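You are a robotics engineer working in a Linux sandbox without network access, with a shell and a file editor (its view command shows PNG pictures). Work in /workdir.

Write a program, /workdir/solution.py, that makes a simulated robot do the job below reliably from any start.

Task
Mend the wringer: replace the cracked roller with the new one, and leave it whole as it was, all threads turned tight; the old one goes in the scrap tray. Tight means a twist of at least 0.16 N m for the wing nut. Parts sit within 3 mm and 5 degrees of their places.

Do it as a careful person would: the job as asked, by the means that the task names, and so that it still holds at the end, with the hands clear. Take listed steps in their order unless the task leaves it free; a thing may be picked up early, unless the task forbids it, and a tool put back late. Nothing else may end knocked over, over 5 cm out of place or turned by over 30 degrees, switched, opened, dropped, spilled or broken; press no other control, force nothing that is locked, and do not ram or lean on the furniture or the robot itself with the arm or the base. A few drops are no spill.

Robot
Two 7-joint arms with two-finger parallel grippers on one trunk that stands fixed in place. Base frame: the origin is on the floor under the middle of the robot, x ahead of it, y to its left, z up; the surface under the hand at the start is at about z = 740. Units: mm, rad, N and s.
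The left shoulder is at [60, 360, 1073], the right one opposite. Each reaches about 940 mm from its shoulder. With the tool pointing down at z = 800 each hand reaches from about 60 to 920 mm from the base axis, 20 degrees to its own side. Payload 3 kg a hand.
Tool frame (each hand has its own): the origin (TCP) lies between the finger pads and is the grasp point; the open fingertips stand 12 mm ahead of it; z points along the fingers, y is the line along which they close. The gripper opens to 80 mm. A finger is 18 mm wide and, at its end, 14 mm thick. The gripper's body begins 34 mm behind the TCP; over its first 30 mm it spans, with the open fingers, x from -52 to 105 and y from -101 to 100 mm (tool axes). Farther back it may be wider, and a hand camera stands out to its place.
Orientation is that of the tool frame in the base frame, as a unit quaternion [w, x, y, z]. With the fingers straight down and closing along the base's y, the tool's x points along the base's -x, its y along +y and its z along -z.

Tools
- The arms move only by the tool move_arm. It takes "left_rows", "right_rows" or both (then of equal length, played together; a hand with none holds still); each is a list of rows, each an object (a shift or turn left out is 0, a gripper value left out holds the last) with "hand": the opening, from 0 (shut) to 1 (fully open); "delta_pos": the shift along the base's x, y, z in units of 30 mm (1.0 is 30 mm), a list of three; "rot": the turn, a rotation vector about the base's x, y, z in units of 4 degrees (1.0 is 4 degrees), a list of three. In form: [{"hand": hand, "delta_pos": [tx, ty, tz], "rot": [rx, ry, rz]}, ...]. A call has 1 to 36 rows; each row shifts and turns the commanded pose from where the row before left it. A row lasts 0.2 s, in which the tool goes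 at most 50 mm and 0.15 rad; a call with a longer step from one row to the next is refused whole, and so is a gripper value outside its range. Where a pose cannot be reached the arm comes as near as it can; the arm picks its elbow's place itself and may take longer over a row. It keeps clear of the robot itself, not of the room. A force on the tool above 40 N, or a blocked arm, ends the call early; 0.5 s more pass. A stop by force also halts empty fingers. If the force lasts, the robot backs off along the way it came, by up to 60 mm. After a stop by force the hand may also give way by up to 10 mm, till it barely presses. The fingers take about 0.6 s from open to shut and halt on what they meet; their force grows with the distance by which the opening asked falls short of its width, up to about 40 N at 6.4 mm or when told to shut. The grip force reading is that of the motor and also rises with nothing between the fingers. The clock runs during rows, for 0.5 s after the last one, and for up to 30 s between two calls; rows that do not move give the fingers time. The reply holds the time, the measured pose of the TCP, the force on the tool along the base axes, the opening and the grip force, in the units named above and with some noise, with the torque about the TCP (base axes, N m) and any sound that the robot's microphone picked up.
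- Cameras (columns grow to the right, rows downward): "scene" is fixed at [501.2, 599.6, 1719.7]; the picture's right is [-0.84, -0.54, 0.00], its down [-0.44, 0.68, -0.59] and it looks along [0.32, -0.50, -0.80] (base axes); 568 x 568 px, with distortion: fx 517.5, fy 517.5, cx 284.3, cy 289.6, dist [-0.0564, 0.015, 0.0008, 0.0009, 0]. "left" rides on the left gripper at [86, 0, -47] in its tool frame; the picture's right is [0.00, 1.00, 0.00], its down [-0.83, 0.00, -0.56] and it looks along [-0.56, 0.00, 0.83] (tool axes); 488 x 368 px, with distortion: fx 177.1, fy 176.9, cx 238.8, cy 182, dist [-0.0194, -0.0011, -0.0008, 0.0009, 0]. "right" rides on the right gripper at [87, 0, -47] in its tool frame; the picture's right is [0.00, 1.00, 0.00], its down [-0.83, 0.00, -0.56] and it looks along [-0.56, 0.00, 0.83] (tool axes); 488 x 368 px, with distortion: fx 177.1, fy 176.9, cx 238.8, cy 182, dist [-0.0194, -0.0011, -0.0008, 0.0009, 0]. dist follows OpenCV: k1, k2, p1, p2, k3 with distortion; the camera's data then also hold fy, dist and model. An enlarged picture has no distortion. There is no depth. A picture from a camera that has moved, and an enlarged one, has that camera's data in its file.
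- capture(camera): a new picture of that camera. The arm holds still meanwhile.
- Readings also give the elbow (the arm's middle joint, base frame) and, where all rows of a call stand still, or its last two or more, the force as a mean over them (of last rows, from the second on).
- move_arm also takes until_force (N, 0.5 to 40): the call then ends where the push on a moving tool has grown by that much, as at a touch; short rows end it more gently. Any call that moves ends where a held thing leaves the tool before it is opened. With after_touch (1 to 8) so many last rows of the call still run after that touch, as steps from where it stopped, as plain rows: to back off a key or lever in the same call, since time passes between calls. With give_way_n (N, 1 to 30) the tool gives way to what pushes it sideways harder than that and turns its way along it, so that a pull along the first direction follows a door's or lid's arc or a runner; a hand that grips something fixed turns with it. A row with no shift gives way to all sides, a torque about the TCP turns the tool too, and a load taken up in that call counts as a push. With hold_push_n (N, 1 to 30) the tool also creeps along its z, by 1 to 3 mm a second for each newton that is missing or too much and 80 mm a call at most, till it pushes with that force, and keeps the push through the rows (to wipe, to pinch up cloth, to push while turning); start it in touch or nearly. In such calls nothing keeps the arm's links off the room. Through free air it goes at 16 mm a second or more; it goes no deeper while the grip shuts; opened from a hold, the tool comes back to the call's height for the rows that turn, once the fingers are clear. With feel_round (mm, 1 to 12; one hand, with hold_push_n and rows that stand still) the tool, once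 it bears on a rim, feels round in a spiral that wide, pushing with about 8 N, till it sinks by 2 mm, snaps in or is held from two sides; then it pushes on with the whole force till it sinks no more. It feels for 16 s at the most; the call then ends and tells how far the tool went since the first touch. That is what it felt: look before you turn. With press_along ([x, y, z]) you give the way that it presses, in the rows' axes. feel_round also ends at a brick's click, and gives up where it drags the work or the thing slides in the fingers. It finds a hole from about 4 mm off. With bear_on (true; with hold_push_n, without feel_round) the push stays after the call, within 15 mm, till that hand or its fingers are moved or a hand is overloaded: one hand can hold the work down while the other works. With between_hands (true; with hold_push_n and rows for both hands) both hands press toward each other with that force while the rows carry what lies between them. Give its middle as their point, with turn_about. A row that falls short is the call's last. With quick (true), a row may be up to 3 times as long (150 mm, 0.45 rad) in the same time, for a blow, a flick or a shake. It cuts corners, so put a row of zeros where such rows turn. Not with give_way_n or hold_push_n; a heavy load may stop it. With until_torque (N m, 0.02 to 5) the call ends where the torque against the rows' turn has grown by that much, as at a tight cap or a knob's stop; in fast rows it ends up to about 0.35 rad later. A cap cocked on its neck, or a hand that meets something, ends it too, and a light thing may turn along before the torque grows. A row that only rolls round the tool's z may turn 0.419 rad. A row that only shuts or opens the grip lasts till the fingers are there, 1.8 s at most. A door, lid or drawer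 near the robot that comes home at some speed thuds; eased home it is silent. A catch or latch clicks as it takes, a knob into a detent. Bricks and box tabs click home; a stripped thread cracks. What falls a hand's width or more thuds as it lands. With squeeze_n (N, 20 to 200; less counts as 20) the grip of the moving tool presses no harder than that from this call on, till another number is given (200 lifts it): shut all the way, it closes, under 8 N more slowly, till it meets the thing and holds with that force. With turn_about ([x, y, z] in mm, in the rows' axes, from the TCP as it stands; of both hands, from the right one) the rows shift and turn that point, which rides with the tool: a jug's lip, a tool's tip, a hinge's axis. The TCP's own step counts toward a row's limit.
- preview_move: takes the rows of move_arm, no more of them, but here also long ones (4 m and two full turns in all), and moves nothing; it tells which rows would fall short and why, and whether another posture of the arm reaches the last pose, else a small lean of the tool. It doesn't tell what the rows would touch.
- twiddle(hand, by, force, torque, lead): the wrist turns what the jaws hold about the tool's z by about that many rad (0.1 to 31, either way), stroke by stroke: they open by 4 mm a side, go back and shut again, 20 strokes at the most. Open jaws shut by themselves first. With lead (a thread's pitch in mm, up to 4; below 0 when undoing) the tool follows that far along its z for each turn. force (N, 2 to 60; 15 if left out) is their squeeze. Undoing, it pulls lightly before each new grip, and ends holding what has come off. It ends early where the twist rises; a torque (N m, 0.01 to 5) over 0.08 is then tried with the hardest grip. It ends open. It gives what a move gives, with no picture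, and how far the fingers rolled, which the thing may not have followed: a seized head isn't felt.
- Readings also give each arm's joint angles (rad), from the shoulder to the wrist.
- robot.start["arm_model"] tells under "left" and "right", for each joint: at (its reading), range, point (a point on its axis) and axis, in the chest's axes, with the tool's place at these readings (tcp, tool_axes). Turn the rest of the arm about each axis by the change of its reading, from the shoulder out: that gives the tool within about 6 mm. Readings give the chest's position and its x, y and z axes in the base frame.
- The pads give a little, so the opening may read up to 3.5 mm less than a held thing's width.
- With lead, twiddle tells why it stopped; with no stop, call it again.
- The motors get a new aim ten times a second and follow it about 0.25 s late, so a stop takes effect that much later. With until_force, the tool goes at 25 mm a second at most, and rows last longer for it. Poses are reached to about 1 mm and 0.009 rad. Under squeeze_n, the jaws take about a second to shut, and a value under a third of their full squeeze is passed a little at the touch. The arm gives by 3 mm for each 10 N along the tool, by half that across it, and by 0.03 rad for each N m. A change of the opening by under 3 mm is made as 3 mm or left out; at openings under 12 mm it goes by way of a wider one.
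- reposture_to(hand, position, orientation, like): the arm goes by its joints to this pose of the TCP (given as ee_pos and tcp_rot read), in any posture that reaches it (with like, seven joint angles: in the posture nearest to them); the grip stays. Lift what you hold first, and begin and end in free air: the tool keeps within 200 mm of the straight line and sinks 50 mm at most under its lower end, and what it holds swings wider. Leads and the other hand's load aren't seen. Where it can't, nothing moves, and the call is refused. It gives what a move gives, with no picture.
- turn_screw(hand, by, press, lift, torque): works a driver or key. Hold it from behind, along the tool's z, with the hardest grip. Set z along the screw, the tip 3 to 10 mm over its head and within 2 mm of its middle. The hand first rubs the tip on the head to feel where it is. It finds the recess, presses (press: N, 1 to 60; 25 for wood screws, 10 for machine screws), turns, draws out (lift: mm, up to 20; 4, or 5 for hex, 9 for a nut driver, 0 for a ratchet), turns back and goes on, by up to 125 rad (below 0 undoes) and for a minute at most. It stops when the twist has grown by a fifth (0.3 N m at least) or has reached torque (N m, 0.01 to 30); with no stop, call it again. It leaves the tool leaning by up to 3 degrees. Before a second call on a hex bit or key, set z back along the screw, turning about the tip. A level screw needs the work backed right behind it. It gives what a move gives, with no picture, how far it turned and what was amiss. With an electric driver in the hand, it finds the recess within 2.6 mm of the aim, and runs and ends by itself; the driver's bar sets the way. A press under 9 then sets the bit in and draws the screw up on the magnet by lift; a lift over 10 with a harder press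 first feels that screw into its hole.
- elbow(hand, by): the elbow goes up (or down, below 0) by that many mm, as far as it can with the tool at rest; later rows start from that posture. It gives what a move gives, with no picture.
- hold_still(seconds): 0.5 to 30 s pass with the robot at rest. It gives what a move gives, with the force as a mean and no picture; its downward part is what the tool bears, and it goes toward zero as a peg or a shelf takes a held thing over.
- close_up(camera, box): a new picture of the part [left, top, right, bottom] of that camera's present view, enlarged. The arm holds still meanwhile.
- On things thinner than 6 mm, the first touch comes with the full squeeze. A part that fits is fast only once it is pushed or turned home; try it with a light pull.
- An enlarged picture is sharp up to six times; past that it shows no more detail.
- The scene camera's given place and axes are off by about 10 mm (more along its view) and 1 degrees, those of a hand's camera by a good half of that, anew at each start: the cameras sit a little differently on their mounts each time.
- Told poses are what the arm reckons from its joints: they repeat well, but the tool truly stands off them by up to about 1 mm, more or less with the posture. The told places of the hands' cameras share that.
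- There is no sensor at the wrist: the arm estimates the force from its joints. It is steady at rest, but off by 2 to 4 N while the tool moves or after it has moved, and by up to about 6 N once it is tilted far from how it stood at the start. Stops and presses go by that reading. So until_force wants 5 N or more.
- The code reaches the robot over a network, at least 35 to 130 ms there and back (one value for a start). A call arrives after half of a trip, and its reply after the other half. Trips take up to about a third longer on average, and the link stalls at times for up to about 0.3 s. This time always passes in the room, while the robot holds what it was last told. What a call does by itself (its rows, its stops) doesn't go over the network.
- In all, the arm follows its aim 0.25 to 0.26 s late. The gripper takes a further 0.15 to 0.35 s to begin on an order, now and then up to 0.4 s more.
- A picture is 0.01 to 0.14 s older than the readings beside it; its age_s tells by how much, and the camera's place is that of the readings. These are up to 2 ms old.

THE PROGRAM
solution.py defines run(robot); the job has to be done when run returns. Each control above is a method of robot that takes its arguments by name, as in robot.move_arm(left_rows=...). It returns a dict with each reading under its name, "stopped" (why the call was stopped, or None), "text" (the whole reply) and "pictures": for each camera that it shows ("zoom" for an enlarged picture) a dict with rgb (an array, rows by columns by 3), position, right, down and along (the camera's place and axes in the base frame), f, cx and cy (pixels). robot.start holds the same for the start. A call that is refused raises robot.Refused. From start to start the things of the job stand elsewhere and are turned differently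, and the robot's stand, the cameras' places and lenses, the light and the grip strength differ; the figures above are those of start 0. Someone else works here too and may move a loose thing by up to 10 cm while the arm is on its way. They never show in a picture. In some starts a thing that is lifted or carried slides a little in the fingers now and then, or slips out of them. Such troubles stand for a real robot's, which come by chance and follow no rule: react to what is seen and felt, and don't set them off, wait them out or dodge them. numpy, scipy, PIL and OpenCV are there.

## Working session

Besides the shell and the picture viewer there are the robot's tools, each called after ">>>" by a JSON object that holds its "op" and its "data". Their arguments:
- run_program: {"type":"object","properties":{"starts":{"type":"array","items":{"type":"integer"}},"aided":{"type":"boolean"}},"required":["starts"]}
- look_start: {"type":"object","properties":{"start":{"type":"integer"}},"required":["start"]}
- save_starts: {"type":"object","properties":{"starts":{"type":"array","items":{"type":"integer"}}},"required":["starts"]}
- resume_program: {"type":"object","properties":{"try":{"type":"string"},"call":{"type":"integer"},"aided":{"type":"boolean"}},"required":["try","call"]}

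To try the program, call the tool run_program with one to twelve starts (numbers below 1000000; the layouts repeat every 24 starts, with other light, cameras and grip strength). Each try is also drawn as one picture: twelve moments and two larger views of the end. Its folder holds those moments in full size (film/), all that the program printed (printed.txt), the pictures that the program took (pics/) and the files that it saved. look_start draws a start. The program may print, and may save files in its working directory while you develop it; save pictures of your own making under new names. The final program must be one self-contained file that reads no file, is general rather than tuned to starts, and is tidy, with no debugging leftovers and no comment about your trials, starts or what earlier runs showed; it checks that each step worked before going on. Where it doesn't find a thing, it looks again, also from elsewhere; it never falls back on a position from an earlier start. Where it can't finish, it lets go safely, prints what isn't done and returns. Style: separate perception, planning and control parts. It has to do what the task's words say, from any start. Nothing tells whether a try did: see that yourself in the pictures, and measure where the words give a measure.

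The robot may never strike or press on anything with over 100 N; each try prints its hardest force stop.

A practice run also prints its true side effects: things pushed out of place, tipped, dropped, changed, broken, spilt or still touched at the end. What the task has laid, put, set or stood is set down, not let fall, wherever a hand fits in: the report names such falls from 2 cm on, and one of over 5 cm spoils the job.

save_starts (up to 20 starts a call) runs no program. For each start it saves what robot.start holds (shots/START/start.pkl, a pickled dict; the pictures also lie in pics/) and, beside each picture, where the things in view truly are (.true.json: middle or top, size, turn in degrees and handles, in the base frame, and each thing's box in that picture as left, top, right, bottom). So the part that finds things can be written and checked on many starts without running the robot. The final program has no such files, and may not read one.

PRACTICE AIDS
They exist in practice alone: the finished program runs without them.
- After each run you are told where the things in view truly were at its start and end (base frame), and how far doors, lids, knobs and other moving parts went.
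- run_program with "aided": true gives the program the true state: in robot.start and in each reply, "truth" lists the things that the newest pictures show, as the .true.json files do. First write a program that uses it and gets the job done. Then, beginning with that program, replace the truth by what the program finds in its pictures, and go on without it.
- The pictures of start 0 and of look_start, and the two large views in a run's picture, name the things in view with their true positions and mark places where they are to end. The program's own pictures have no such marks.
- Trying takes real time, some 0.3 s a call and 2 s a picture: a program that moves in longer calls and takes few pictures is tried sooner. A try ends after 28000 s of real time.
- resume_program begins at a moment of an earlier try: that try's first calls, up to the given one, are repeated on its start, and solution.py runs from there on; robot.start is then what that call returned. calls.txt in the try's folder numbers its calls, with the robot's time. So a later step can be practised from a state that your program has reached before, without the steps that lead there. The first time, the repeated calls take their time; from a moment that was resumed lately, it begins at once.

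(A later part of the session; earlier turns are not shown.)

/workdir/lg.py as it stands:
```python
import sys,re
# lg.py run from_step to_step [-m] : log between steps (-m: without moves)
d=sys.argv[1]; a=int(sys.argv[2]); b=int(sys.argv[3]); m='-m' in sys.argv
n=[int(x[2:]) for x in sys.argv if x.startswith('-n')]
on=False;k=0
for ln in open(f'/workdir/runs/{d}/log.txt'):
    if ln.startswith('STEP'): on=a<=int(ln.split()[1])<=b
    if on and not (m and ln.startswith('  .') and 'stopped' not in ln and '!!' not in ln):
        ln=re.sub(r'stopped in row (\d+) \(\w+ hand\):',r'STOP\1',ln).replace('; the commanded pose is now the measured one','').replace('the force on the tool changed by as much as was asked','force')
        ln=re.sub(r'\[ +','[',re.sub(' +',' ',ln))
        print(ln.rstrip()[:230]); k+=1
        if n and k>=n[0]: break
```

```bash
cd /workdir; cat src/4_planning.py
```

```text
# ======================================================================================
# Planning
# ======================================================================================

DOWN = turn(Y, 180)
CAMERA_DIP = 56.0       # of a hand camera's view below the horizontal while the tool points down
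LOOK_BACK = 70.0        # from a grasp to the pose that looks at it
STEEPEST = 52.0         # tilt of the tool
TILTED = [turn(Y, tilt) @ DOWN for tilt in sorted(range(-50, 51), key=abs)]
REGRASP_COST = 200.0
CLEARANCE = 14.0        # of a moving hand and its load
CARRY_HEIGHT = 58.0     # of a load: above any loose thing on the table, yet with little way to fall

# From the wrist: z along the forearm, y along the wrist's hinge, where its housing stands out
FOREARM = Shape([cylinder(57, (-250, 55)), box((-46, 46), (0, 131), (-125, 50))])


def finger_solids(opening):
    section = np.array([(0, 12), (0, -34), (34, -34), (30, -14), (16, 12)]) + (opening / 2, 0)
    return [prism(section, (-9, 9), turn(Z, 90 * side) @ turn(X, 90)) for side in BOTH]


@functools.cache
def hand_shape(opening):
    """The room that a hand takes up: its fingers, its body, the camera's bracket across that, and the wrist."""
    return Shape(finger_solids(opening) + [box((-33, 33), (-103, 103), (-100, -33)),
                                           box((-54, 108), (-26, 26), (-100, -33)),
                                           box((-56, 56), (-105, 105), (-170, -100)),
                                           box((-65, 65), (-65, 65), (-270, -170))])


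@functools.cache
def hand_front(opening):
    """What a hand hides from its own camera."""
    return Shape(finger_solids(opening) + [box((-52, 38), (-101, 101), (-64, -34))], grain=3)


def tool_yaw(tool):
    return np.degrees(np.arctan2(-tool[0, 1], tool[1, 1]))


def tool_tilt(tool):
    return 180 - slant(tool)


@dataclass(frozen=True, eq=False)
class Hold:
    """A way to grip a part."""

    cost: float
    pose: np.ndarray            # of the tool in the part's frame
    width: float                # between the fingers; 0 if they only bear on the part
    delivers: bool = False      # whether the part can be built in with it
    lifts: bool = True          # whether it can carry the part, or only slide it
    low: bool = False           # whether the fingertips go down to the face that the part lies on
    overturns: bool = False     # whether tilting the hand turns the part over
    play: float = 22.0          # of the open fingers round the part

    @property
    def opening(self):
        return round(self.width + self.play) if self.width else 0


@functools.cache
def grips_of(kind):
    """The holds across an upright part."""
    small = kind is NUT
    offsets = range(-kind.grip_span, kind.grip_span + 1, 12)
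    leans = range(-36, 37, 6) if small else (-34, -26, -18, -12, -6, 0, 6, 12, 18, 26, 34)
    sways = (-18, -9, 0, 9, 18) if small else (0,)
    return [Hold(0.3 * abs(offset) + 0.006 * offset ** 2 + 1.5 * abs(lean) + abs(sway) + 8 * rank,
                 turn(Z, flip + sway) @ shift(offset, 0, height) @ turn(Y, lean) @ DOWN, kind.width,
                 delivers=abs(offset) < 30 and abs(lean) <= (0 if small else 18), lifts=abs(offset) <= kind.lift_span)
            for offset, lean, sway, flip, (rank, height)
            in itertools.product(offsets, leans, sways, (0, 180), enumerate(kind.grip_heights))]


@functools.cache
def leg_pinches():
    """Holds on a leg of the yoke."""
    return [Hold(20 + 4 * back, shift(end * 115, y, z) @ turn(X, angle) @ turn(Z, flip) @ DOWN @ shift(z=-back),
                 16, overturns=True)
            for end, y, z, angle, flip, back
            in itertools.product(BOTH, (-8, 0, 8), (-8, -13, -18), range(0, 360, 6), (90, -90), (3, 5.5, 8))]


def low_holds(pose):
    """Holds on a nut however it lies, best from wing tip to wing tip."""
    holds = []
    for yaw, lean in itertools.product(range(0, 360, 15), range(-40, 41, 8)):
        by_tips, aside = yaw % 180 == 90, np.clip(lean / 4, -6, 6)
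        x, y, _ = transform(pose, (0, 0, 7 if by_tips else -1))
        height = NUT.shape.bottom(pose) + 1.2 + (9 - abs(aside)) * abs(np.sin(np.radians(lean)))
        tool = shift(x, y, height) @ turn(Z, heading(pose) + yaw) @ turn(Y, lean) @ DOWN @ shift(aside, 0, -12)
        across = transform(inverse(tool) @ pose, NUT.shape.starts)[:, 1]
        holds.append(Hold(30 + 0.1 * lean ** 2 + (0 if by_tips else 100 + abs(wrap(yaw, 180))),
                          inverse(pose) @ tool @ shift(y=(across.min() + across.max()) / 2),
                          np.ptp(across), low=True, overturns=by_tips))
    return holds


@functools.cache
def cramped_holds():
    """Holds on a roller that lies close to something: on its axle, or high up with the fingers barely open."""
    pinches = [Hold(90 + abs(lean), turn(Z, flip) @ shift(end * 115, 0, 1) @ turn(Y, end * lean) @ DOWN, 16,
                    lifts=False)
               for end, flip, lean in itertools.product(BOTH, (0, 180), (0, 12, 24, 36))]
    return pinches + [Hold(70 + 0.3 * abs(offset) + abs(lean),
                           turn(Z, flip) @ shift(offset, 0, 8) @ turn(Y, lean) @ DOWN, 44, lifts=False, play=6)
                      for offset, flip, lean in itertools.product(range(-72, 73, 24), (0, 180), (-12, 0, 12))]


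def fingertip_drags(kind, pose):
    """Ways to bear on the top of a part with the shut fingers."""
    top, holds = transform(pose, kind.shape.starts)[:, 2].max(), []
    offsets = np.unique(np.linspace(-kind.grip_span, kind.grip_span, 7))
    for offset, yaw, lean in itertools.product(offsets, range(0, 360, 30), range(-36, 37, 12)):
        x, y, _ = transform(pose, (offset, 0, kind.grip_heights[0]))
        tip = shift(x, y, top + 3) @ turn(Z, heading(pose) + yaw) @ turn(Y, lean) @ DOWN
        holds.append(Hold(300 + 0.3 * abs(offset) + 0.5 * abs(lean) + 0.3 * abs(wrap(yaw, 90)),
                          inverse(pose) @ tip @ shift(9 * np.sign(lean), 0, -12), 0, lifts=False))
    return holds


def holds_on(kind, pose):
    if kind.round:
        return grips_of(kind) + cramped_holds()
    special = low_holds(pose) if kind is NUT else leg_pinches() if kind is YOKE else []
    return grips_of(kind) + special + fingertip_drags(kind, pose)


@functools.cache
def crowding(kind, hold):
    """The cost of how near the open hand comes to the part in a hold."""
    part = Thing(kind.shape, IDENTITY)
    if Thing(hand_front(round(hold.width + 6)), hold.pose).gap_to(part) < 1:
        return np.inf
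    gap = Thing(hand_shape(hold.opening), hold.pose).gap_to(part)
    return 4 * max(9 - gap, 0) if gap >= 2 else np.inf


def likeness(tool, other):
    """From 1 for two poses with the same fingertips and wrist, to 0 for two that are well apart."""
    return max(1 - max(separation(backed(tool, back), backed(other, back)) for back in (0, 200)) / 80, 0)


def rolled(kind, pose):
    """Poses that mean the same for a round part, each with the cost of tilting the hand to it."""
    if not kind.round:
        return [(0, pose)]
    along = pose[:3, 0]
    upright = make_pose(place_of(pose), np.c_[along, unit(np.cross(Z, along)), unit(Z - along[2] * along)])
    return [(abs(tilt), upright @ turn(X, tilt)) for tilt in range(-36, 37, 6)]


def landing(kind, pose):
    """The roll at which a part comes to lie when it is let go in this attitude, and the cost of that."""
    if kind.round:
        return 0, 3 * abs(angle_between(pose[:3, 0], Z) - 90)
    if slant(pose) <= kind.rights_at:
        return 0, 3 * slant(pose)
    rest = min(kind.rests, key=lambda rest: abs(slant(pose) - rest))
    drop = abs(slant(pose) - rest)
    return np.copysign(rest, pose[2, 1]), 3 * rest + 2 * drop if rest and drop < 13 else np.inf


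def levelled(kind, grip, opening):
    """The most nearly upright pose in which a gripped part can be set on the plane z = 0, with its cost."""
    def lowered(pose):
        pose = make_pose((0, 0, 0), (turn(Z, -heading(pose)) @ pose)[:3, :3])
        return raised(pose, -kind.shape.bottom(pose))

    def hand_cost(pose):
        tool = lowered(pose) @ inverse(grip)
        fingers, hand = hand_front(opening).bottom(tool), hand_shape(opening).bottom(tool)
        return 0 if fingers > -6 and hand >= min(fingers, 4) else np.inf

    poses = [tilted @ grip for tilted in TILTED]
    cost, pose = cheapest([(landing(kind, pose)[1], pose) for pose in poses], hand_cost)
    if pose is None:
        return cost, None
    return cost, raised(lowered(pose), max(-hand_shape(opening).bottom(lowered(pose) @ inverse(grip)), 0))


@functools.cache
def best_holds(kind, roll):
    """The holds to take for a part that rests at this roll on a bare table."""
    pose, found = kind.shape.resting(roll), [(np.inf, None)]
    for hold in sorted(holds_on(kind, pose), key=lambda hold: hold.cost):
        tool = pose @ hold.pose
        if (hold.lifts and hold.cost < min(cost for cost, _ in found) + 4 and tool_tilt(tool) < STEEPEST
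                and hand_shape(hold.opening).bottom(tool) > -0.5 and crowding(kind, hold) < np.inf):
            cost = hold.cost + crowding(kind, hold) + levelled(kind, inverse(hold.pose), hold.opening)[0]
            found.append((cost, hold))
    least = min(cost for cost, _ in found)
    return [hold for cost, hold in found if cost < least + 3]


def cheapest(options, extra_cost):
    """Of (cost, option) pairs, the one that is cheapest with its extra cost; None if none will do."""
    best = (np.inf, None)
    for cost, option in sorted(options, key=lambda pair: pair[0]):
        if cost >= best[0]:
            break
        cost += extra_cost(option)
        if cost < best[0]:
            best = (cost, option)
    return best


def rising(value, ease, limit, slope):
    """A cost that is nothing up to `ease`, then grows, steeply near `limit`, and is endless past that."""
    share = (value - ease) / (limit - ease)
    return np.inf if share > 1 else slope * max(share, 0) + 500 * max(share - 0.8, 0)


class Reach:
    """Where an arm can put its tool."""

    WRIST_BACK, WRIST_OFFSET, LONGEST = 207.0, 88.0, 711.0
    MIDDLE_TWIST, TWIST_RANGE = -45.0, 162.0

    def __init__(self, shoulder):
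        self.shoulder = shoulder
        self.side = np.sign(shoulder[1])
        self.home = shift(560, self.side * 400, 1090) @ turn(Y, 10) @ DOWN

    def bearing(self, tool):
        x, y, _ = place_of(tool) - self.shoulder
        return np.degrees(np.arctan2(y, x))

    def twist(self, tool):
        """About how far the last joint is from the middle of its range."""
        return wrap(self.side * (tool_yaw(tool) - self.bearing(tool)) - self.MIDDLE_TWIST)

    def twisted(self, tool, twist):
        """The pose turned about the vertical till it has that twist."""
        spin = turn(Z, self.side * (twist - self.twist(tool)))
        return make_pose(place_of(tool), (spin @ tool)[:3, :3])

    def wrist(self, tool):
        """The place of the wrist, seen from the shoulder."""
        axis = tool[:3, 2]
        span = place_of(tool) - self.WRIST_BACK * axis - self.shoulder
        return span - self.WRIST_OFFSET * unit(span - (span @ axis) * axis)

    def stretch(self, tool):
        return np.linalg.norm(self.wrist(tool))

    def eased(self, tool):
        """The pose tilted about the fingers, as little as will bring the wrist well within reach."""
        axis = turn(Z, self.bearing(tool))[:3, 1]
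        poses = (make_pose(place_of(tool), (turn(axis, -tilt) @ tool)[:3, :3]) for tilt in range(0, 41, 2))
        return next((pose for pose in poses if self.stretch(pose) < self.LONGEST - 4), tool)

    def can_leave(self, tool):
        """Whether the tool can both take a pose and withdraw from it."""
        return all(self.stretch(backed(tool, back)) < self.LONGEST + 4 for back in (0, LOOK_BACK))

    def forearm(self, tool):
        """The forearm, as low as the elbow may hold it."""
        wrist = self.wrist(tool)
        along, hinge = unit(wrist), -self.side * unit(np.cross(wrist, tool[:3, 2]))
        pose = make_pose(self.shoulder + wrist, np.c_[np.cross(hinge, along), hinge, along])
        return Thing(FOREARM, pose @ turn(Y, -self.side * 10))

    def strain(self, tool):
        stretch = self.stretch(tool)
        if stretch < 380 or tool_tilt(tool) > STEEPEST:
            return np.inf
        return rising(stretch, 675, self.LONGEST, 18) + rising(abs(self.twist(tool)), 105, self.TWIST_RANGE, 18)

    def line(self, start, target, step, turn_step):
        """Poses along a straight move, which turns the way round that the wrist allows."""
        spin = self.side * (self.twist(target) - self.twist(start)) + self.bearing(target) - self.bearing(start)
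        tilt = to_twist(turn(Z, -spin) @ target @ inverse(start))[3:]
        way = place_of(target) - place_of(start)
        count = int(max(np.linalg.norm(way) / step, (abs(spin) + np.linalg.norm(tilt)) / turn_step)) + 1
        return [make_pose(place_of(start) + share * way, (turn(Z, share * spin) @ turn(tilt, share) @ start)[:3, :3])
                for share in np.linspace(0, 1, count + 1)[1:]]

    def path(self, stops, step, turn_step):
        return [pose for leg in itertools.pairwise(stops) for pose in self.line(*leg, step, turn_step)]


class Planner:
    """Chooses grasps, places, viewpoints and routes for one arm."""

    def __init__(self, reach, world, team):
        self.reach, self.world, self.team = reach, world, team

    def serves(self, part):
        """Whether this arm is one to bring a part to where it is to go."""
        goal = place_of(self.world.destinations(part)[0])
        if part.kind is NUT:
            return self.reach.side * goal[1] > 0
        return np.linalg.norm((goal - self.reach.shoulder)[:2]) < 870

    def arm_cost(self, tool):
        """The cost of a pose for the arm: its strain, and how near its forearm comes to the wringer."""
        cost = self.reach.strain(tool)
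        if cost < np.inf and (self.reach.shoulder + self.reach.wrist(tool))[2] < self.world.table_height + 330:
            forearm = self.reach.forearm(tool)
            room = min(forearm.gap_to(thing) for thing in (self.world.frame, self.world.bar) if thing.pose is not None)
            cost += rising(-room, -28, 0, 25)
        return cost

    def visit_cost(self, tool, opening, lift, obstacles):
        """The cost of bringing the open hand to a pose along its axis, and of lifting it from there."""
        poses = [tool, backed(tool, 25), backed(tool, LOOK_BACK), raised(tool, lift / 2), raised(tool, lift)]
        shape = hand_shape(opening)
        if shape.bottom(tool) < self.world.table_height - 0.5:
            return np.inf
        cost = self.arm_cost(tool)
        if cost < np.inf:
            cost = max(cost, *(self.reach.strain(pose) for pose in poses))
        for pose in poses:
            if cost < np.inf:
                hand = Thing(shape, pose)
                room = min(hand.gap_to(thing) for thing in obstacles)
                cost += rising(-room, -8, 0.5, 10) * (1 if pose is tool else 0.2)
        return cost

    def arrival(self, part, grip):
        """The best pose in which a gripped part can be brought to where it is to go, with its cost."""
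        kind, world = part.kind, self.world
        if kind is NUT and not self.serves(part):
            return np.inf, None
        options = [(cost + 5 * rank + (30 if flip and kind in (BAR, YOKE) else 0), pose @ turn(Z, flip))
                   for rank, goal in enumerate(world.destinations(part))
                   for cost, pose in rolled(kind, goal) for flip in (0, 180)]
        obstacles = world.things(part, world.tray, *([world.bar] if kind is NUT else []))
        return cheapest(options, lambda pose: self.visit_cost(pose @ inverse(grip), kind.width + 10,
                                                              kind.entry + 20, obstacles))

    def regrip_cost(self, part, place, roll, obstacles):
        """The cost of taking a part well where it rests at this roll, for an arm that can bring it on."""
        pose = place @ part.shape.resting(roll)
        return min([np.inf] + [planner.visit_cost(pose @ hold.pose, hold.opening, 50, obstacles) for planner in self.team
                               if planner.serves(part) for hold in best_holds(part.kind, roll)])

    def clear_slides(self, part):
        """The shifts along the table that take a part to where its middle can be gripped, with their costs."""
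        world, obstacles = self.world, self.world.things(part)
        start = shift(*part.pose[:2, 3], max(part.bottom(), world.table_height)) @ turn(Z, heading(part.pose))
        leeways = [min(part.gap_to(thing) - 1, 3) for thing in obstacles]
        roll, brink = landing(part.kind, part.pose)[0], 75 if part.kind.round else 40
        slides = []
        for along, aside in itertools.product(range(-160, 161, 20), range(-100, 101, 20)):
            way = start[:3, :3] @ (along, aside, 0)
            cost = 0.2 * np.linalg.norm(way) + rising(-world.table.margin(place_of(start) + way), -120, -brink, 20)
            passes = [Thing(part.shape, shift(*share * way) @ part.pose) for share in np.linspace(0, 1, 6)[1:]]
            if cost < np.inf and all(each.gap_to(thing) > leeway for each in passes
                                     for thing, leeway in zip(obstacles, leeways)):
                slides.append((cost + self.regrip_cost(part, shift(*way) @ start, roll, obstacles), way))
        return [(cost, way) for cost, way in slides if cost < np.inf]

    def slide(self, part, tool, opening, slides):
        """The best of those shifts for a hand that grips the part at `tool`, with its cost."""
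        obstacles = self.world.things(part)
        return cheapest(slides, lambda way: sum(self.visit_cost(shift(*share * way) @ tool, opening, 0, obstacles)
                                                for share in (1 / 3, 2 / 3, 1)) / 3)

    def grasp(self, part, to_deliver, avoid=()):
        """The cost of the best grasp and of what follows it, its hold, and the part's pose as the hold means it.

        With `to_deliver`, a hold that takes the part straight to where it is to go is preferred.
        Tool poses like those in `avoid` are shunned.
        """
        kind, holds, obstacles = part.kind, holds_on(part.kind, part.pose), self.world.things(part)
        options = [(hold.cost + cost + REGRASP_COST * (not hold.lifts), (hold, pose))
                   for cost, pose in rolled(kind, part.pose)
                   for hold in holds if tool_tilt(pose @ hold.pose) < STEEPEST]
        slides = functools.cache(self.clear_slides)

        @functools.cache
        def carrying_cost(hold):
            grip = inverse(hold.pose)
            cost = levelled(kind, grip, hold.opening)[0]
            if not to_deliver:
                return cost
            return min(cost + REGRASP_COST, self.arrival(part, grip)[0] if hold.delivers else np.inf)

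        def extra_cost(option):
            hold, pose = option
            tool = pose @ hold.pose
            cost = self.visit_cost(tool, hold.opening, kind.entry + 20, obstacles)
            if cost < np.inf:
                cost += crowding(kind, hold) + 40 * sum(likeness(tool, other) for other in avoid)
            if cost == np.inf:
                return cost
            return cost + (carrying_cost(hold) if hold.lifts else self.slide(part, tool, hold.opening, slides(part))[0])

        cost, option = cheapest(options, extra_cost)
        hold, pose = option or (None, None)
        if hold and hold.lifts and (not to_deliver or carrying_cost(hold) >= REGRASP_COST):
            cost += min(0.5 * self.parking(part, inverse(hold.pose), hold.opening)[0], 1000)
        return cost, hold, pose

    def parking(self, part, grip, opening, avoid=()):
        """A pose on the bare table that is easy to take again, with its cost.

        It keeps off the table's edges, off other things, and off those in `avoid` by the margin given with each.
        """
        world, kind = self.world, part.kind
        attitude, goal = levelled(kind, grip, opening)[1], world.destinations(part)[0]
        if attitude is None:
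            return np.inf, None
        taken = [(thing, 25 if thing in (world.new_roller, world.tray) else 0) for thing in world.things(part)]
        maps = world.table.to_edge, world.table.room([*taken, *avoid]), world.table.room([(world.frame, 0)])
        spots = np.array([(x, y, world.table_height) for x in range(400, 900, 12)
                          for y in np.arange(world.table.sides[0] + 130, world.table.sides[1] - 130, 12)])
        spots = spots[np.linalg.norm((spots - self.reach.shoulder)[:, :2], axis=1) < 900]
        carry = sum(np.linalg.norm((spots - place_of(pose))[:, :2], axis=1) for pose in (part.pose, goal))
        half = kind.shape.starts[:, 0].max()
        options = []
        for angle in heading(goal) + np.arange(0, 360, 15):
            spine = transform(turn(Z, angle), np.outer(np.linspace(-half, half, 11), X))
            columns, rows = world.table.cells(spots[:, None] + spine).T
            edge, room, lane = (distances[rows, columns].min(0) - kind.width / 2 for distances in maps)
            costs = (1.5 * np.maximum(85 - edge, 0) + np.maximum(50 - room, 0)
                     + (0 if kind is NUT else 0.8) * np.maximum(130 - lane, 0)
                     + 0.07 * carry + 0.04 * abs(wrap(angle - heading(goal))))
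            fit = (edge > (50 if kind.round else 25)) & (room > 14)
            options += [(cost, (place, angle)) for cost, place in zip(costs[fit], spots[fit])]
        obstacles = [*world.things(part), Thing(ROLLER_SHAPE, world.destinations(world.old_roller)[0])]
        wanted = [Thing(ROLLER_SHAPE, pose) for pose in world.kept_free if not kind.round]
        roll = landing(kind, attitude)[0]

        def extra_cost(option):
            place = shift(*option[0]) @ turn(Z, option[1])
            tool = place @ attitude @ inverse(grip)
            cost = self.reach.strain(raised(tool, LOOK_BACK)) + self.reach.strain(backed(tool, LOOK_BACK))
            if cost < np.inf:
                room = min(Thing(hand_shape(opening), tool).gap_to(thing) for thing in obstacles)
                cost += rising(-room, -26, -8, 20) + self.arm_cost(tool)
            if cost < np.inf:
                cost += min(self.regrip_cost(part, place, roll, obstacles), 2 * REGRASP_COST)
                cost += 40 * any(Thing(part.shape, place @ attitude).gap_to(roller) < 25 for roller in wanted)
            return cost

        cost, option = cheapest(options, extra_cost)
        return cost, None if option is None else shift(*option[0]) @ turn(Z, option[1]) @ attitude

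    def regrasp_places(self):
        """A place, if there is one, where the new roller could be laid down to be gripped anew."""
        roller = self.world.new_roller
        hold = best_holds(roller.kind, 0)[0]
        place = self.parking(roller, inverse(hold.pose), hold.opening)[1]
        return [] if place is None else [place]

    def viewpoint(self, camera, target, wish, movers, obstacles, avoid=()):
        """The tool pose whose camera looks at a point most nearly as wished: (azimuth, dip, distance).

        A hand with a load looks past it, to one side.
        """
        options, asides = [], (0,) if len(movers) == 1 else (160, -160)
        for *change, aside in itertools.product((0, 15, -15, 30, -30, 60, -60), (0, 10, -10, -20),
                                                (0, 40, 90, 160, 260), asides):
            azimuth, dip, distance = np.add(wish, change)
            rotation = turn(Z, azimuth) @ turn(Y, dip - CAMERA_DIP) @ DOWN @ make_pose((0, 0, 0), camera[:3, :3])
            options.append((np.abs(change) @ (1, 1.5, 0.3),
                            shift(*target) @ rotation @ shift(aside, 0, -distance) @ inverse(camera)))
        sides = self.world.table.sides if self.world.table else (-np.inf, np.inf)

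        def extra_cost(tool):
            if tool_tilt(tool) > 42 or not sides[0] + 120 < tool[1, 3] < sides[1] - 120:
                return np.inf
            cost = self.arm_cost(tool)
            if cost == np.inf or any(separation(tool, other) < 50 for other in avoid):
                return np.inf
            return cost if self.room(tool, movers, obstacles) > 2 * CLEARANCE else np.inf

        return cheapest(options, extra_cost)[1]

    def room(self, tool, movers, obstacles):
        """How far `movers`, pairs of a shape and its pose in the tool, keep off the table and the obstacles."""
        things = [Thing(shape, tool @ held) for shape, held in movers]
        return min(*(thing.bottom() - self.world.table_height for thing in things),
                   *(thing.gap_to(obstacle) for thing in things for obstacle in obstacles))

    def route(self, start, target, movers, obstacles):
        """The stops of the lowest clear way to a target at one height; None if there is none."""
        def lifted(pose, height):
            return raised(pose, max(height - pose[2, 3], 0))

        for detour, height in itertools.product(((), (self.reach.home,)), range(760, 1180, 20)):
            if height >= min(start[2, 3], target[2, 3]) - 20:
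                stops = [self.reach.eased(lifted(start, height)), *detour, lifted(target, height)]
                if all(self.reach.stretch(pose) < Reach.LONGEST + 4 and self.room(pose, movers, obstacles) > CLEARANCE
                       for pose in [stops[0], *self.reach.path(stops, 20, 10)]):
                    return [*stops, target]
        return None

    def skim(self, corners, movers, load):
        """Stops along a track, each as low as the load, which is the last of the movers, can be carried there."""
        track, obstacles = [corners[0], *self.reach.path(corners, 24, 8)], self.world.things(load)
        heights = np.array([pose[2, 3] for pose in track])
        for index, pose in enumerate(track[1:-1], 1):
            lowest = raised(pose, self.world.table_height + CARRY_HEIGHT - load.shape.bottom(pose @ movers[-1][1]))
            extra = STUD_TOP + 40 - CARRY_HEIGHT
            while extra > 0 and (spare := self.room(raised(lowest, extra), movers, obstacles) - CLEARANCE) > 6:
                extra = max(extra - spare, 0)
            heights[index] = lowest[2, 3] + extra
        apart = np.abs(np.subtract.outer(*2 * [np.arange(len(track))]))
        heights = (heights - 45 * np.maximum(apart - 1, 0)).max(1)
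        return [raised(pose, height - pose[2, 3]) for pose, height in zip(track, heights)] + [corners[-1]]

    def hazard(self, stops, load, grip):
        """The harm that a fall might do along a way: more from a height, near an edge and onto other things."""
        world, total = self.world, 0.0
        loose = [part for part in world.parts if part is not load and world.is_aside(part)]
        for tool in self.reach.path(stops, 25, 9):
            height = load.shape.bottom(tool @ grip) - world.table_height
            fallen = Thing(load.shape, raised(tool @ grip, 8 - height))
            gap = min(fallen.gap_to(world.frame), fallen.gap_to(world.crank))
            by_wringer = (10 if load.kind.round else 4) if gap < 5 else 2 * (gap < 55)
            on_parts = sum(1 if part.kind is NUT else 4 for part in loose if fallen.gap_to(part) < 8)
            far = max(np.linalg.norm((place_of(fallen.pose) - self.reach.shoulder)[:2]) - 780, 0) / 20
            near_edge = max(100 - world.table.margin(place_of(fallen.pose)), 0) / 80
            total += (height + 20) * (1 + by_wringer + on_parts + far + near_edge)
        return total

    def carrying_route(self, start, target, movers, obstacles, load):
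        """The stops of a way that keeps a load low and over the bare table; None if there is none."""
        order = 1 if start[2, 3] > target[2, 3] else -1
        high, low = [start, target][::order]
        along, across, _ = self.world.frame.pose[:3, :3].T
        abreast = along * (along @ (place_of(low) - place_of(high)))
        tracks = [[high, low]] + [[high, *(shift(*aside * across + share * abreast) @ high for share in shares), low]
                                  for aside in (90, 135, -90, -135) for shares in ((0,), (0, 0.5), (0, 0.85))]
        ways = [self.skim(track[::order], movers, load) for track in tracks
                if all(self.reach.strain(corner) < np.inf for corner in track[1:-1])]

        def blocked(stops):
            free = all(self.arm_cost(tool) < np.inf and self.room(tool, movers, obstacles) > CLEARANCE - 2
                       for tool in stops[1:-2])
            return 0 if free else np.inf

        return cheapest([(self.hazard([start, *stops], load, movers[-1][1]), stops) for stops in ways], blocked)[1]
```

```bash
cd /workdir; python3 lg.py 044_start115 5 5 | cut -c1-210 | head -120; ls runs/044_start115 | head -30
```

```text
STEP 5 put the cracked roller in the scrap tray call 234 t=413.2
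 .236 t418 r n17 [737. -370.8 924.4] y0.1 F[0. 0.1 -1.5] Tz0.00 g34.0 j7=-0.06
 fit43 revisit tray q=0.89 [770.1 -371.6 741.2|168.7 p0.3 r0.0] from [767.1 -369.3 740.4|169.5 p0.1 r0.2] n1 0.1s
 .238 t423 r n1 [737. -370.7 924.5] y-0.3 F[-0.2 0.2 -1.5] Tz0.04 g65.9 j7=-0.05
 .239 t427 r n17 [762.9 -37.1 915.1] y89.9 F[1.1 -0.3 0.3] Tz0.18 g65.9 j7=-1.01
 fit44 confirm roller q=0.90 [769.3 -50.4 844.6|89.9 p-0.1 r-6.0] from [770.2 -50.6 844.3|90.0 p-0.0 r-6.0] n1 0.1s
 .241 t428 r n4 [766. -37.9 877.6] y89.9 F[0.3 -1. -1.4] Tz0.25 g65.9 j7=-1.00
 .242 t432 r n14 [768.8 -38. 845. ] y89.9 F[0.6 -0.2 0.9] Tz0.25 g65.9 j7=-1.00
 .243 t434 r n1 [769. -38. 845.2] y89.9 F[0.4 -0.2 0.9] Tz0.23 g43.3 j7=-1.00
 .244 t439 r n25 [769.9 -38.1 920.1] y89.9 F[1.6 -0.1 -6.6] Tz0.08 g43.3 j7=-1.02
 fit45 inspect_grip roller q=1.00 [769.8 -50.8 919.6|89.9 p0.1 r-6.0] from [770.0 -50.8 919.5|89.8 p0.1 r-6.0] n5 0.3s
 .246 t448 r n36 [761.2 -362.8 819.8] y10.6 F[-1.1 -0.1 -4.5] Tz0.16 g43.3 j7=-0.22
 .247 t450 r n5 [783.3 -374. 806.4] y-11.0 F[0.5 -1. -5. ] Tz-0.08 g43.3 j7=0.09
 fit46 inspect_grip roller q=0.93 [771.2 -371.8 806.2|-11.0 p-0.1 r-0.2] from [771.2 -372.0 806.1|-11.1 p-0.2 r-0.2] n5 0.4s
 .249 t452 r n2 [783.4 -374.4 806.9] y-11.5 F[1.5 -1.3 -5.2] Tz-0.09 g43.3 j7=0.09
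 fit47 confirm tray q=0.00 [770.1 -371.6 741.2|168.7 p0.3 r0.0] from [770.1 -371.6 741.2|168.7 p0.3 r0.0] n1 0.0s
 .252 t457 r n18 [709.2 -212.3 987.3] y-0.0 F[0.7 -0.8 -4.2] Tz0.02 g43.3 j7=0.17
 fit48 sightings tray q=0.33 [907.3 -456.3 739.7|164.1 p1.2 r0.2] from [919.1 -446.6 740.3|150.0 p0.0 r0.0] n1 0.1s
 fit49 sightings tray q=0.36 [880.4 -448.1 741.2|166.7 p-2.0 r0.2] from [883.1 -438.6 740.3|161.6 p0.0 r0.0] n1 0.1s
 fit50 sightings tray q=0.89 [771.9 -371.4 738.2|-10.8 p0.4 r0.3] from [783.1 -398.6 740.3|0.0 p0.0 r0.0] n1 0.0s
 fit51 sightings tray q=0.21 [991.4 -379.1 741.4|42.7 p-1.2 r0.6] from [971.1 -382.6 740.3|34.6 p0.0 r0.0] n1 0.1s
 .259 t463 r n20 [596.7 -388.3 961.7] y70.0 F[0.6 0. -5. ] Tz0.09 g43.3 j7=-1.24
 fit52 <genexpr> tray q=0.47 [772.4 -370.6 739.4|-11.2 p0.0 r0.4] from [771.9 -371.4 738.2|-10.8 p0.4 r0.3] n1 0.1s
 .262 t466 r n7 [603.8 -403.7 987.6] y79.9 F[-1. 0.7 -5.1] Tz0.09 g43.3 j7=-1.33
 fit53 sightings tray q=0.49 [863.1 -389.8 737.2|-11.0 p-0.7 r-2.0] from [867.1 -386.6 740.3|0.0 p0.0 r0.0] n1 0.1s
 fit54 sightings tray q=0.40 [938.1 -406.9 739.9|167.2 p-1.8 r0.8] from [931.1 -410.6 740.3|161.6 p0.0 r0.0] n1 0.1s
 fit55 sightings tray q=0.41 [918.6 -401.5 738.2|168.9 p0.2 r1.7] from [919.1 -406.6 740.3|161.6 p0.0 r0.0] n1 0.1s
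 fit56 sightings tray q=0.42 [863.3 -297.5 741.1|83.7 p-2.8 r-2.5] from [883.1 -318.6 740.3|80.8 p0.0 r0.0] n1 0.1s
 .269 t470 l n8 [654.6 279.3 976.9] y0.2 F[-1.6 1. 0.8] Tz0.14 g28.1 j7=0.22
 fit57 sightings tray q=0.60 [667.6 -88.7 736.2|89.6 p-0.9 r2.9] from [659.3 -83.6 740.3|80.8 p0.0 r0.0] n1 0.1s
 fit58 sightings tray q=0.22 [843.4 245.8 740.5|42.3 p3.2 r0.1] from [851.3 232.4 740.3|34.6 p0.0 r0.0] n1 0.1s
 fit59 sightings tray q=0.73 [513.0 241.9 735.1|90.2 p-4.7 r-1.5] from [515.3 248.4 740.3|80.8 p0.0 r0.0] n1 0.1s
 fit60 sightings tray q=0.70 [512.5 140.1 735.0|90.4 p-6.5 r-1.2] from [515.3 140.4 740.3|80.8 p0.0 r0.0] n1 0.1s
 .276 t474 l n13 [496.1 290.4 959.2] y-69.9 F[-1.9 1. -0.4] Tz-0.04 g28.1 j7=-0.90
 fit61 <genexpr> tray q=0.51 [513.6 242.8 735.7|90.3 p-5.4 r-2.8] from [513.0 241.9 735.1|90.2 p-4.7 r-1.5] n1 0.1s
 .279 t478 l n13 [577.6 -87.8 948.6] y-0.2 F[-1.5 2.7 0.1] Tz-0.01 g28.1 j7=0.87
 fit62 <genexpr> tray q=0.60 [669.4 -88.8 733.1|90.2 p0.2 r6.0] from [667.6 -88.7 736.2|89.6 p-0.9 r2.9] n1 0.1s
 .281 t482 l n16 [559.3 399.6 1090.7] y0.2 F[-1.6 1.6 0. ] Tz0.21 g28.1 j7=-0.07
 .283 t484 r n5 [563.4 -412.8 987.6] y79.9 F[1.7 0.1 -5.4] Tz0.10 g43.3 j7=-1.34
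 fit63 sightings tray q=0.59 [841.0 -385.4 737.6|169.3 p0.7 r2.0] from [839.3 -379.6 740.3|173.1 p0.0 r0.0] n1 0.1s
 .287 t491 r n27 [737.8 -242.3 961.4] y10.4 F[0. -1.2 -5.7] Tz-0.01 g43.3 j7=-0.07
 fit64 <genexpr> tray q=0.45 [839.2 -384.7 737.2|168.8 p-0.0 r1.9] from [841.0 -385.4 737.6|169.3 p0.7 r2.0] n1 0.1s
 .290 t494 r n8 [668.7 -212.2 988.5] y0.1 F[2. -0.4 -5.2] Tz0.03 g43.3 j7=0.16
 fit65 sightings tray q=0.51 [798.5 -475.3 739.7|-8.6 p7.2 r1.1] from [819.3 -453.6 740.3|0.0 p0.0 r0.0] n1 0.1s
 fit66 sightings tray q=0.39 [1115.5 344.9 737.4|105.8 p-0.9 r0.3] from [1131.3 350.4 740.3|92.3 p0.0 r0.0] n1 0.1s
 fit67 sightings tray q=0.17 [924.4 -418.4 740.6|44.7 p0.3 r-0.2] from [923.3 -417.6 740.3|46.2 p0.0 r0.0] n1 0.1s
 fit68 sightings tray q=0.31 [861.1 -390.5 741.4|77.0 p-0.6 r-2.5] from [863.3 -389.6 740.3|92.3 p0.0 r0.0] n1 0.1s
 .297 t502 r n22 [602.9 -403.3 987.6] y79.8 F[0.6 2.1 -6.4] Tz0.06 g43.3 j7=-1.34
 fit69 sightings tray q=0.49 [863.0 -389.6 736.9|-11.0 p-0.6 r-1.9] from [867.1 -386.6 740.3|0.0 p0.0 r0.0] n1 0.1s
 fit70 sightings tray q=0.43 [921.1 -401.9 738.2|168.7 p-0.2 r1.6] from [919.1 -406.6 740.3|161.6 p0.0 r0.0] n1 0.1s
 fit71 sightings tray q=0.39 [862.4 -298.6 741.5|81.6 p-4.5 r-3.2] from [883.1 -318.6 740.3|80.8 p0.0 r0.0] n1 0.1s
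 fit72 sightings tray q=0.09 [875.9 -458.7 740.7|91.5 p-0.1 r-0.4] from [875.1 -458.6 740.3|92.3 p0.0 r0.0] n1 0.1s
 .304 t509 r n21 [708. -212.4 987.8] y0.1 F[-0.4 0.5 -4.8] Tz0.00 g43.0 j7=0.15
 fit73 sightings tray q=0.38 [864.0 -442.9 741.9|-14.0 p1.2 r-0.0] from [867.1 -418.6 740.3|0.0 p0.0 r0.0] n1 0.1s
 fit74 sightings tray q=0.30 [927.2 -462.1 739.5|162.7 p3.0 r-0.9] from [927.1 -446.6 740.3|150.0 p0.0 r0.0] n1 0.1s
 fit75 sightings tray q=0.25 [979.5 -350.1 741.9|55.4 p-3.0 r-0.1] from [951.1 -354.6 740.3|46.2 p0.0 r0.0] n1 0.1s
 fit76 sightings tray q=0.28 [992.7 -380.1 742.5|44.3 p-4.4 r0.6] from [967.1 -378.6 740.3|34.6 p0.0 r0.0] n1 0.1s
 .311 t514 l n14 [717.8 353.4 978.3] y-80.1 F[-1.4 0.8 0.8] Tz-0.08 g28.1 j7=-1.16
 fit77 sightings tray q=0.10 [924.5 349.8 740.4|138.2 p0.5 r-0.0] from [923.3 352.4 740.3|138.5 p0.0 r0.0] n1 0.1s
 fit78 sightings tray q=0.20 [857.8 401.6 741.6|-179.5 p-2.0 r-0.2] from [867.3 412.4 740.3|173.1 p0.0 r0.0] n1 0.1s
 fit79 sightings tray q=0.03 [739.5 672.2 740.1|93.8 p3.4 r-1.0] from [755.3 680.4 740.3|92.3 p0.0 r0.0] n1 0.1s
 fit80 sightings tray q=0.16 [963.7 172.9 743.8|17.7 p5.5 r-0.2] from [939.3 176.4 740.3|23.1 p0.0 r0.0] n1 0.1s
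 .317 t518 l n14 [558.8 399.2 1090.4] y-0.2 F[0.4 0. -0.4] Tz-0.10 g28.1 j7=-0.09
 .319 t520 r n5 [668.6 -221.9 987.4] y0.1 F[1. 1.6 -5.7] Tz0.18 g43.0 j7=0.15
 fit81 sightings tray q=0.39 [913.0 -458.3 741.2|164.1 p1.3 r0.4] from [907.3 -447.6 740.3|150.0 p0.0 r0.0] n1 0.1s
 fit82 sightings tray q=0.54 [829.5 -434.3 743.5|-13.4 p2.1 r-0.2] from [819.3 -407.6 740.3|0.0 p0.0 r0.0] n1 0.1s
 fit83 sightings tray q=0.25 [962.6 -372.8 740.9|45.9 p-3.0 r1.0] from [943.3 -379.6 740.3|34.6 p0.0 r0.0] n1 0.1s
 fit84 sightings tray q=0.27 [920.3 -333.6 736.1|55.1 p-1.7 r2.8] from [927.3 -355.6 740.3|46.2 p0.0 r0.0] n1 0.1s
 .326 t530 r n32 [563.2 -82.9 987.2] y79.6 F[0.6 -0.1 -5.2] Tz0.04 g43.0 j7=-0.77
 fit85 sightings tray q=0.41 [1116.7 345.1 737.4|101.9 p-1.9 r-0.0] from [1131.3 350.4 740.3|92.3 p0.0 r0.0] n1 0.1s
The right hand could not withdraw: no room on the table for the cracked roller.
Stopped: the scrap tray is nowhere in sight. Not done: put the cracked roller in the scrap tray; fit the new roller; fit the bearing yoke; fit the pressure bar; screw on the left wing nut; screw on the right wi
calls.txt
film
film.png
fit27.jpg
fit27.pkl
fit28.jpg
fit28.pkl
fit29.jpg
fit29.pkl
fit30.jpg
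fit30.pkl
fit31.jpg
fit31.pkl
fit32.jpg
fit32.pkl
fit33.jpg
fit33.pkl
fit34.jpg
fit34.pkl
fit35.jpg
fit35.pkl
fit36.jpg
fit36.pkl
fit37.jpg
fit37.pkl
fit38.jpg
fit38.pkl
fit39.jpg
fit39.pkl
fit40.jpg
```

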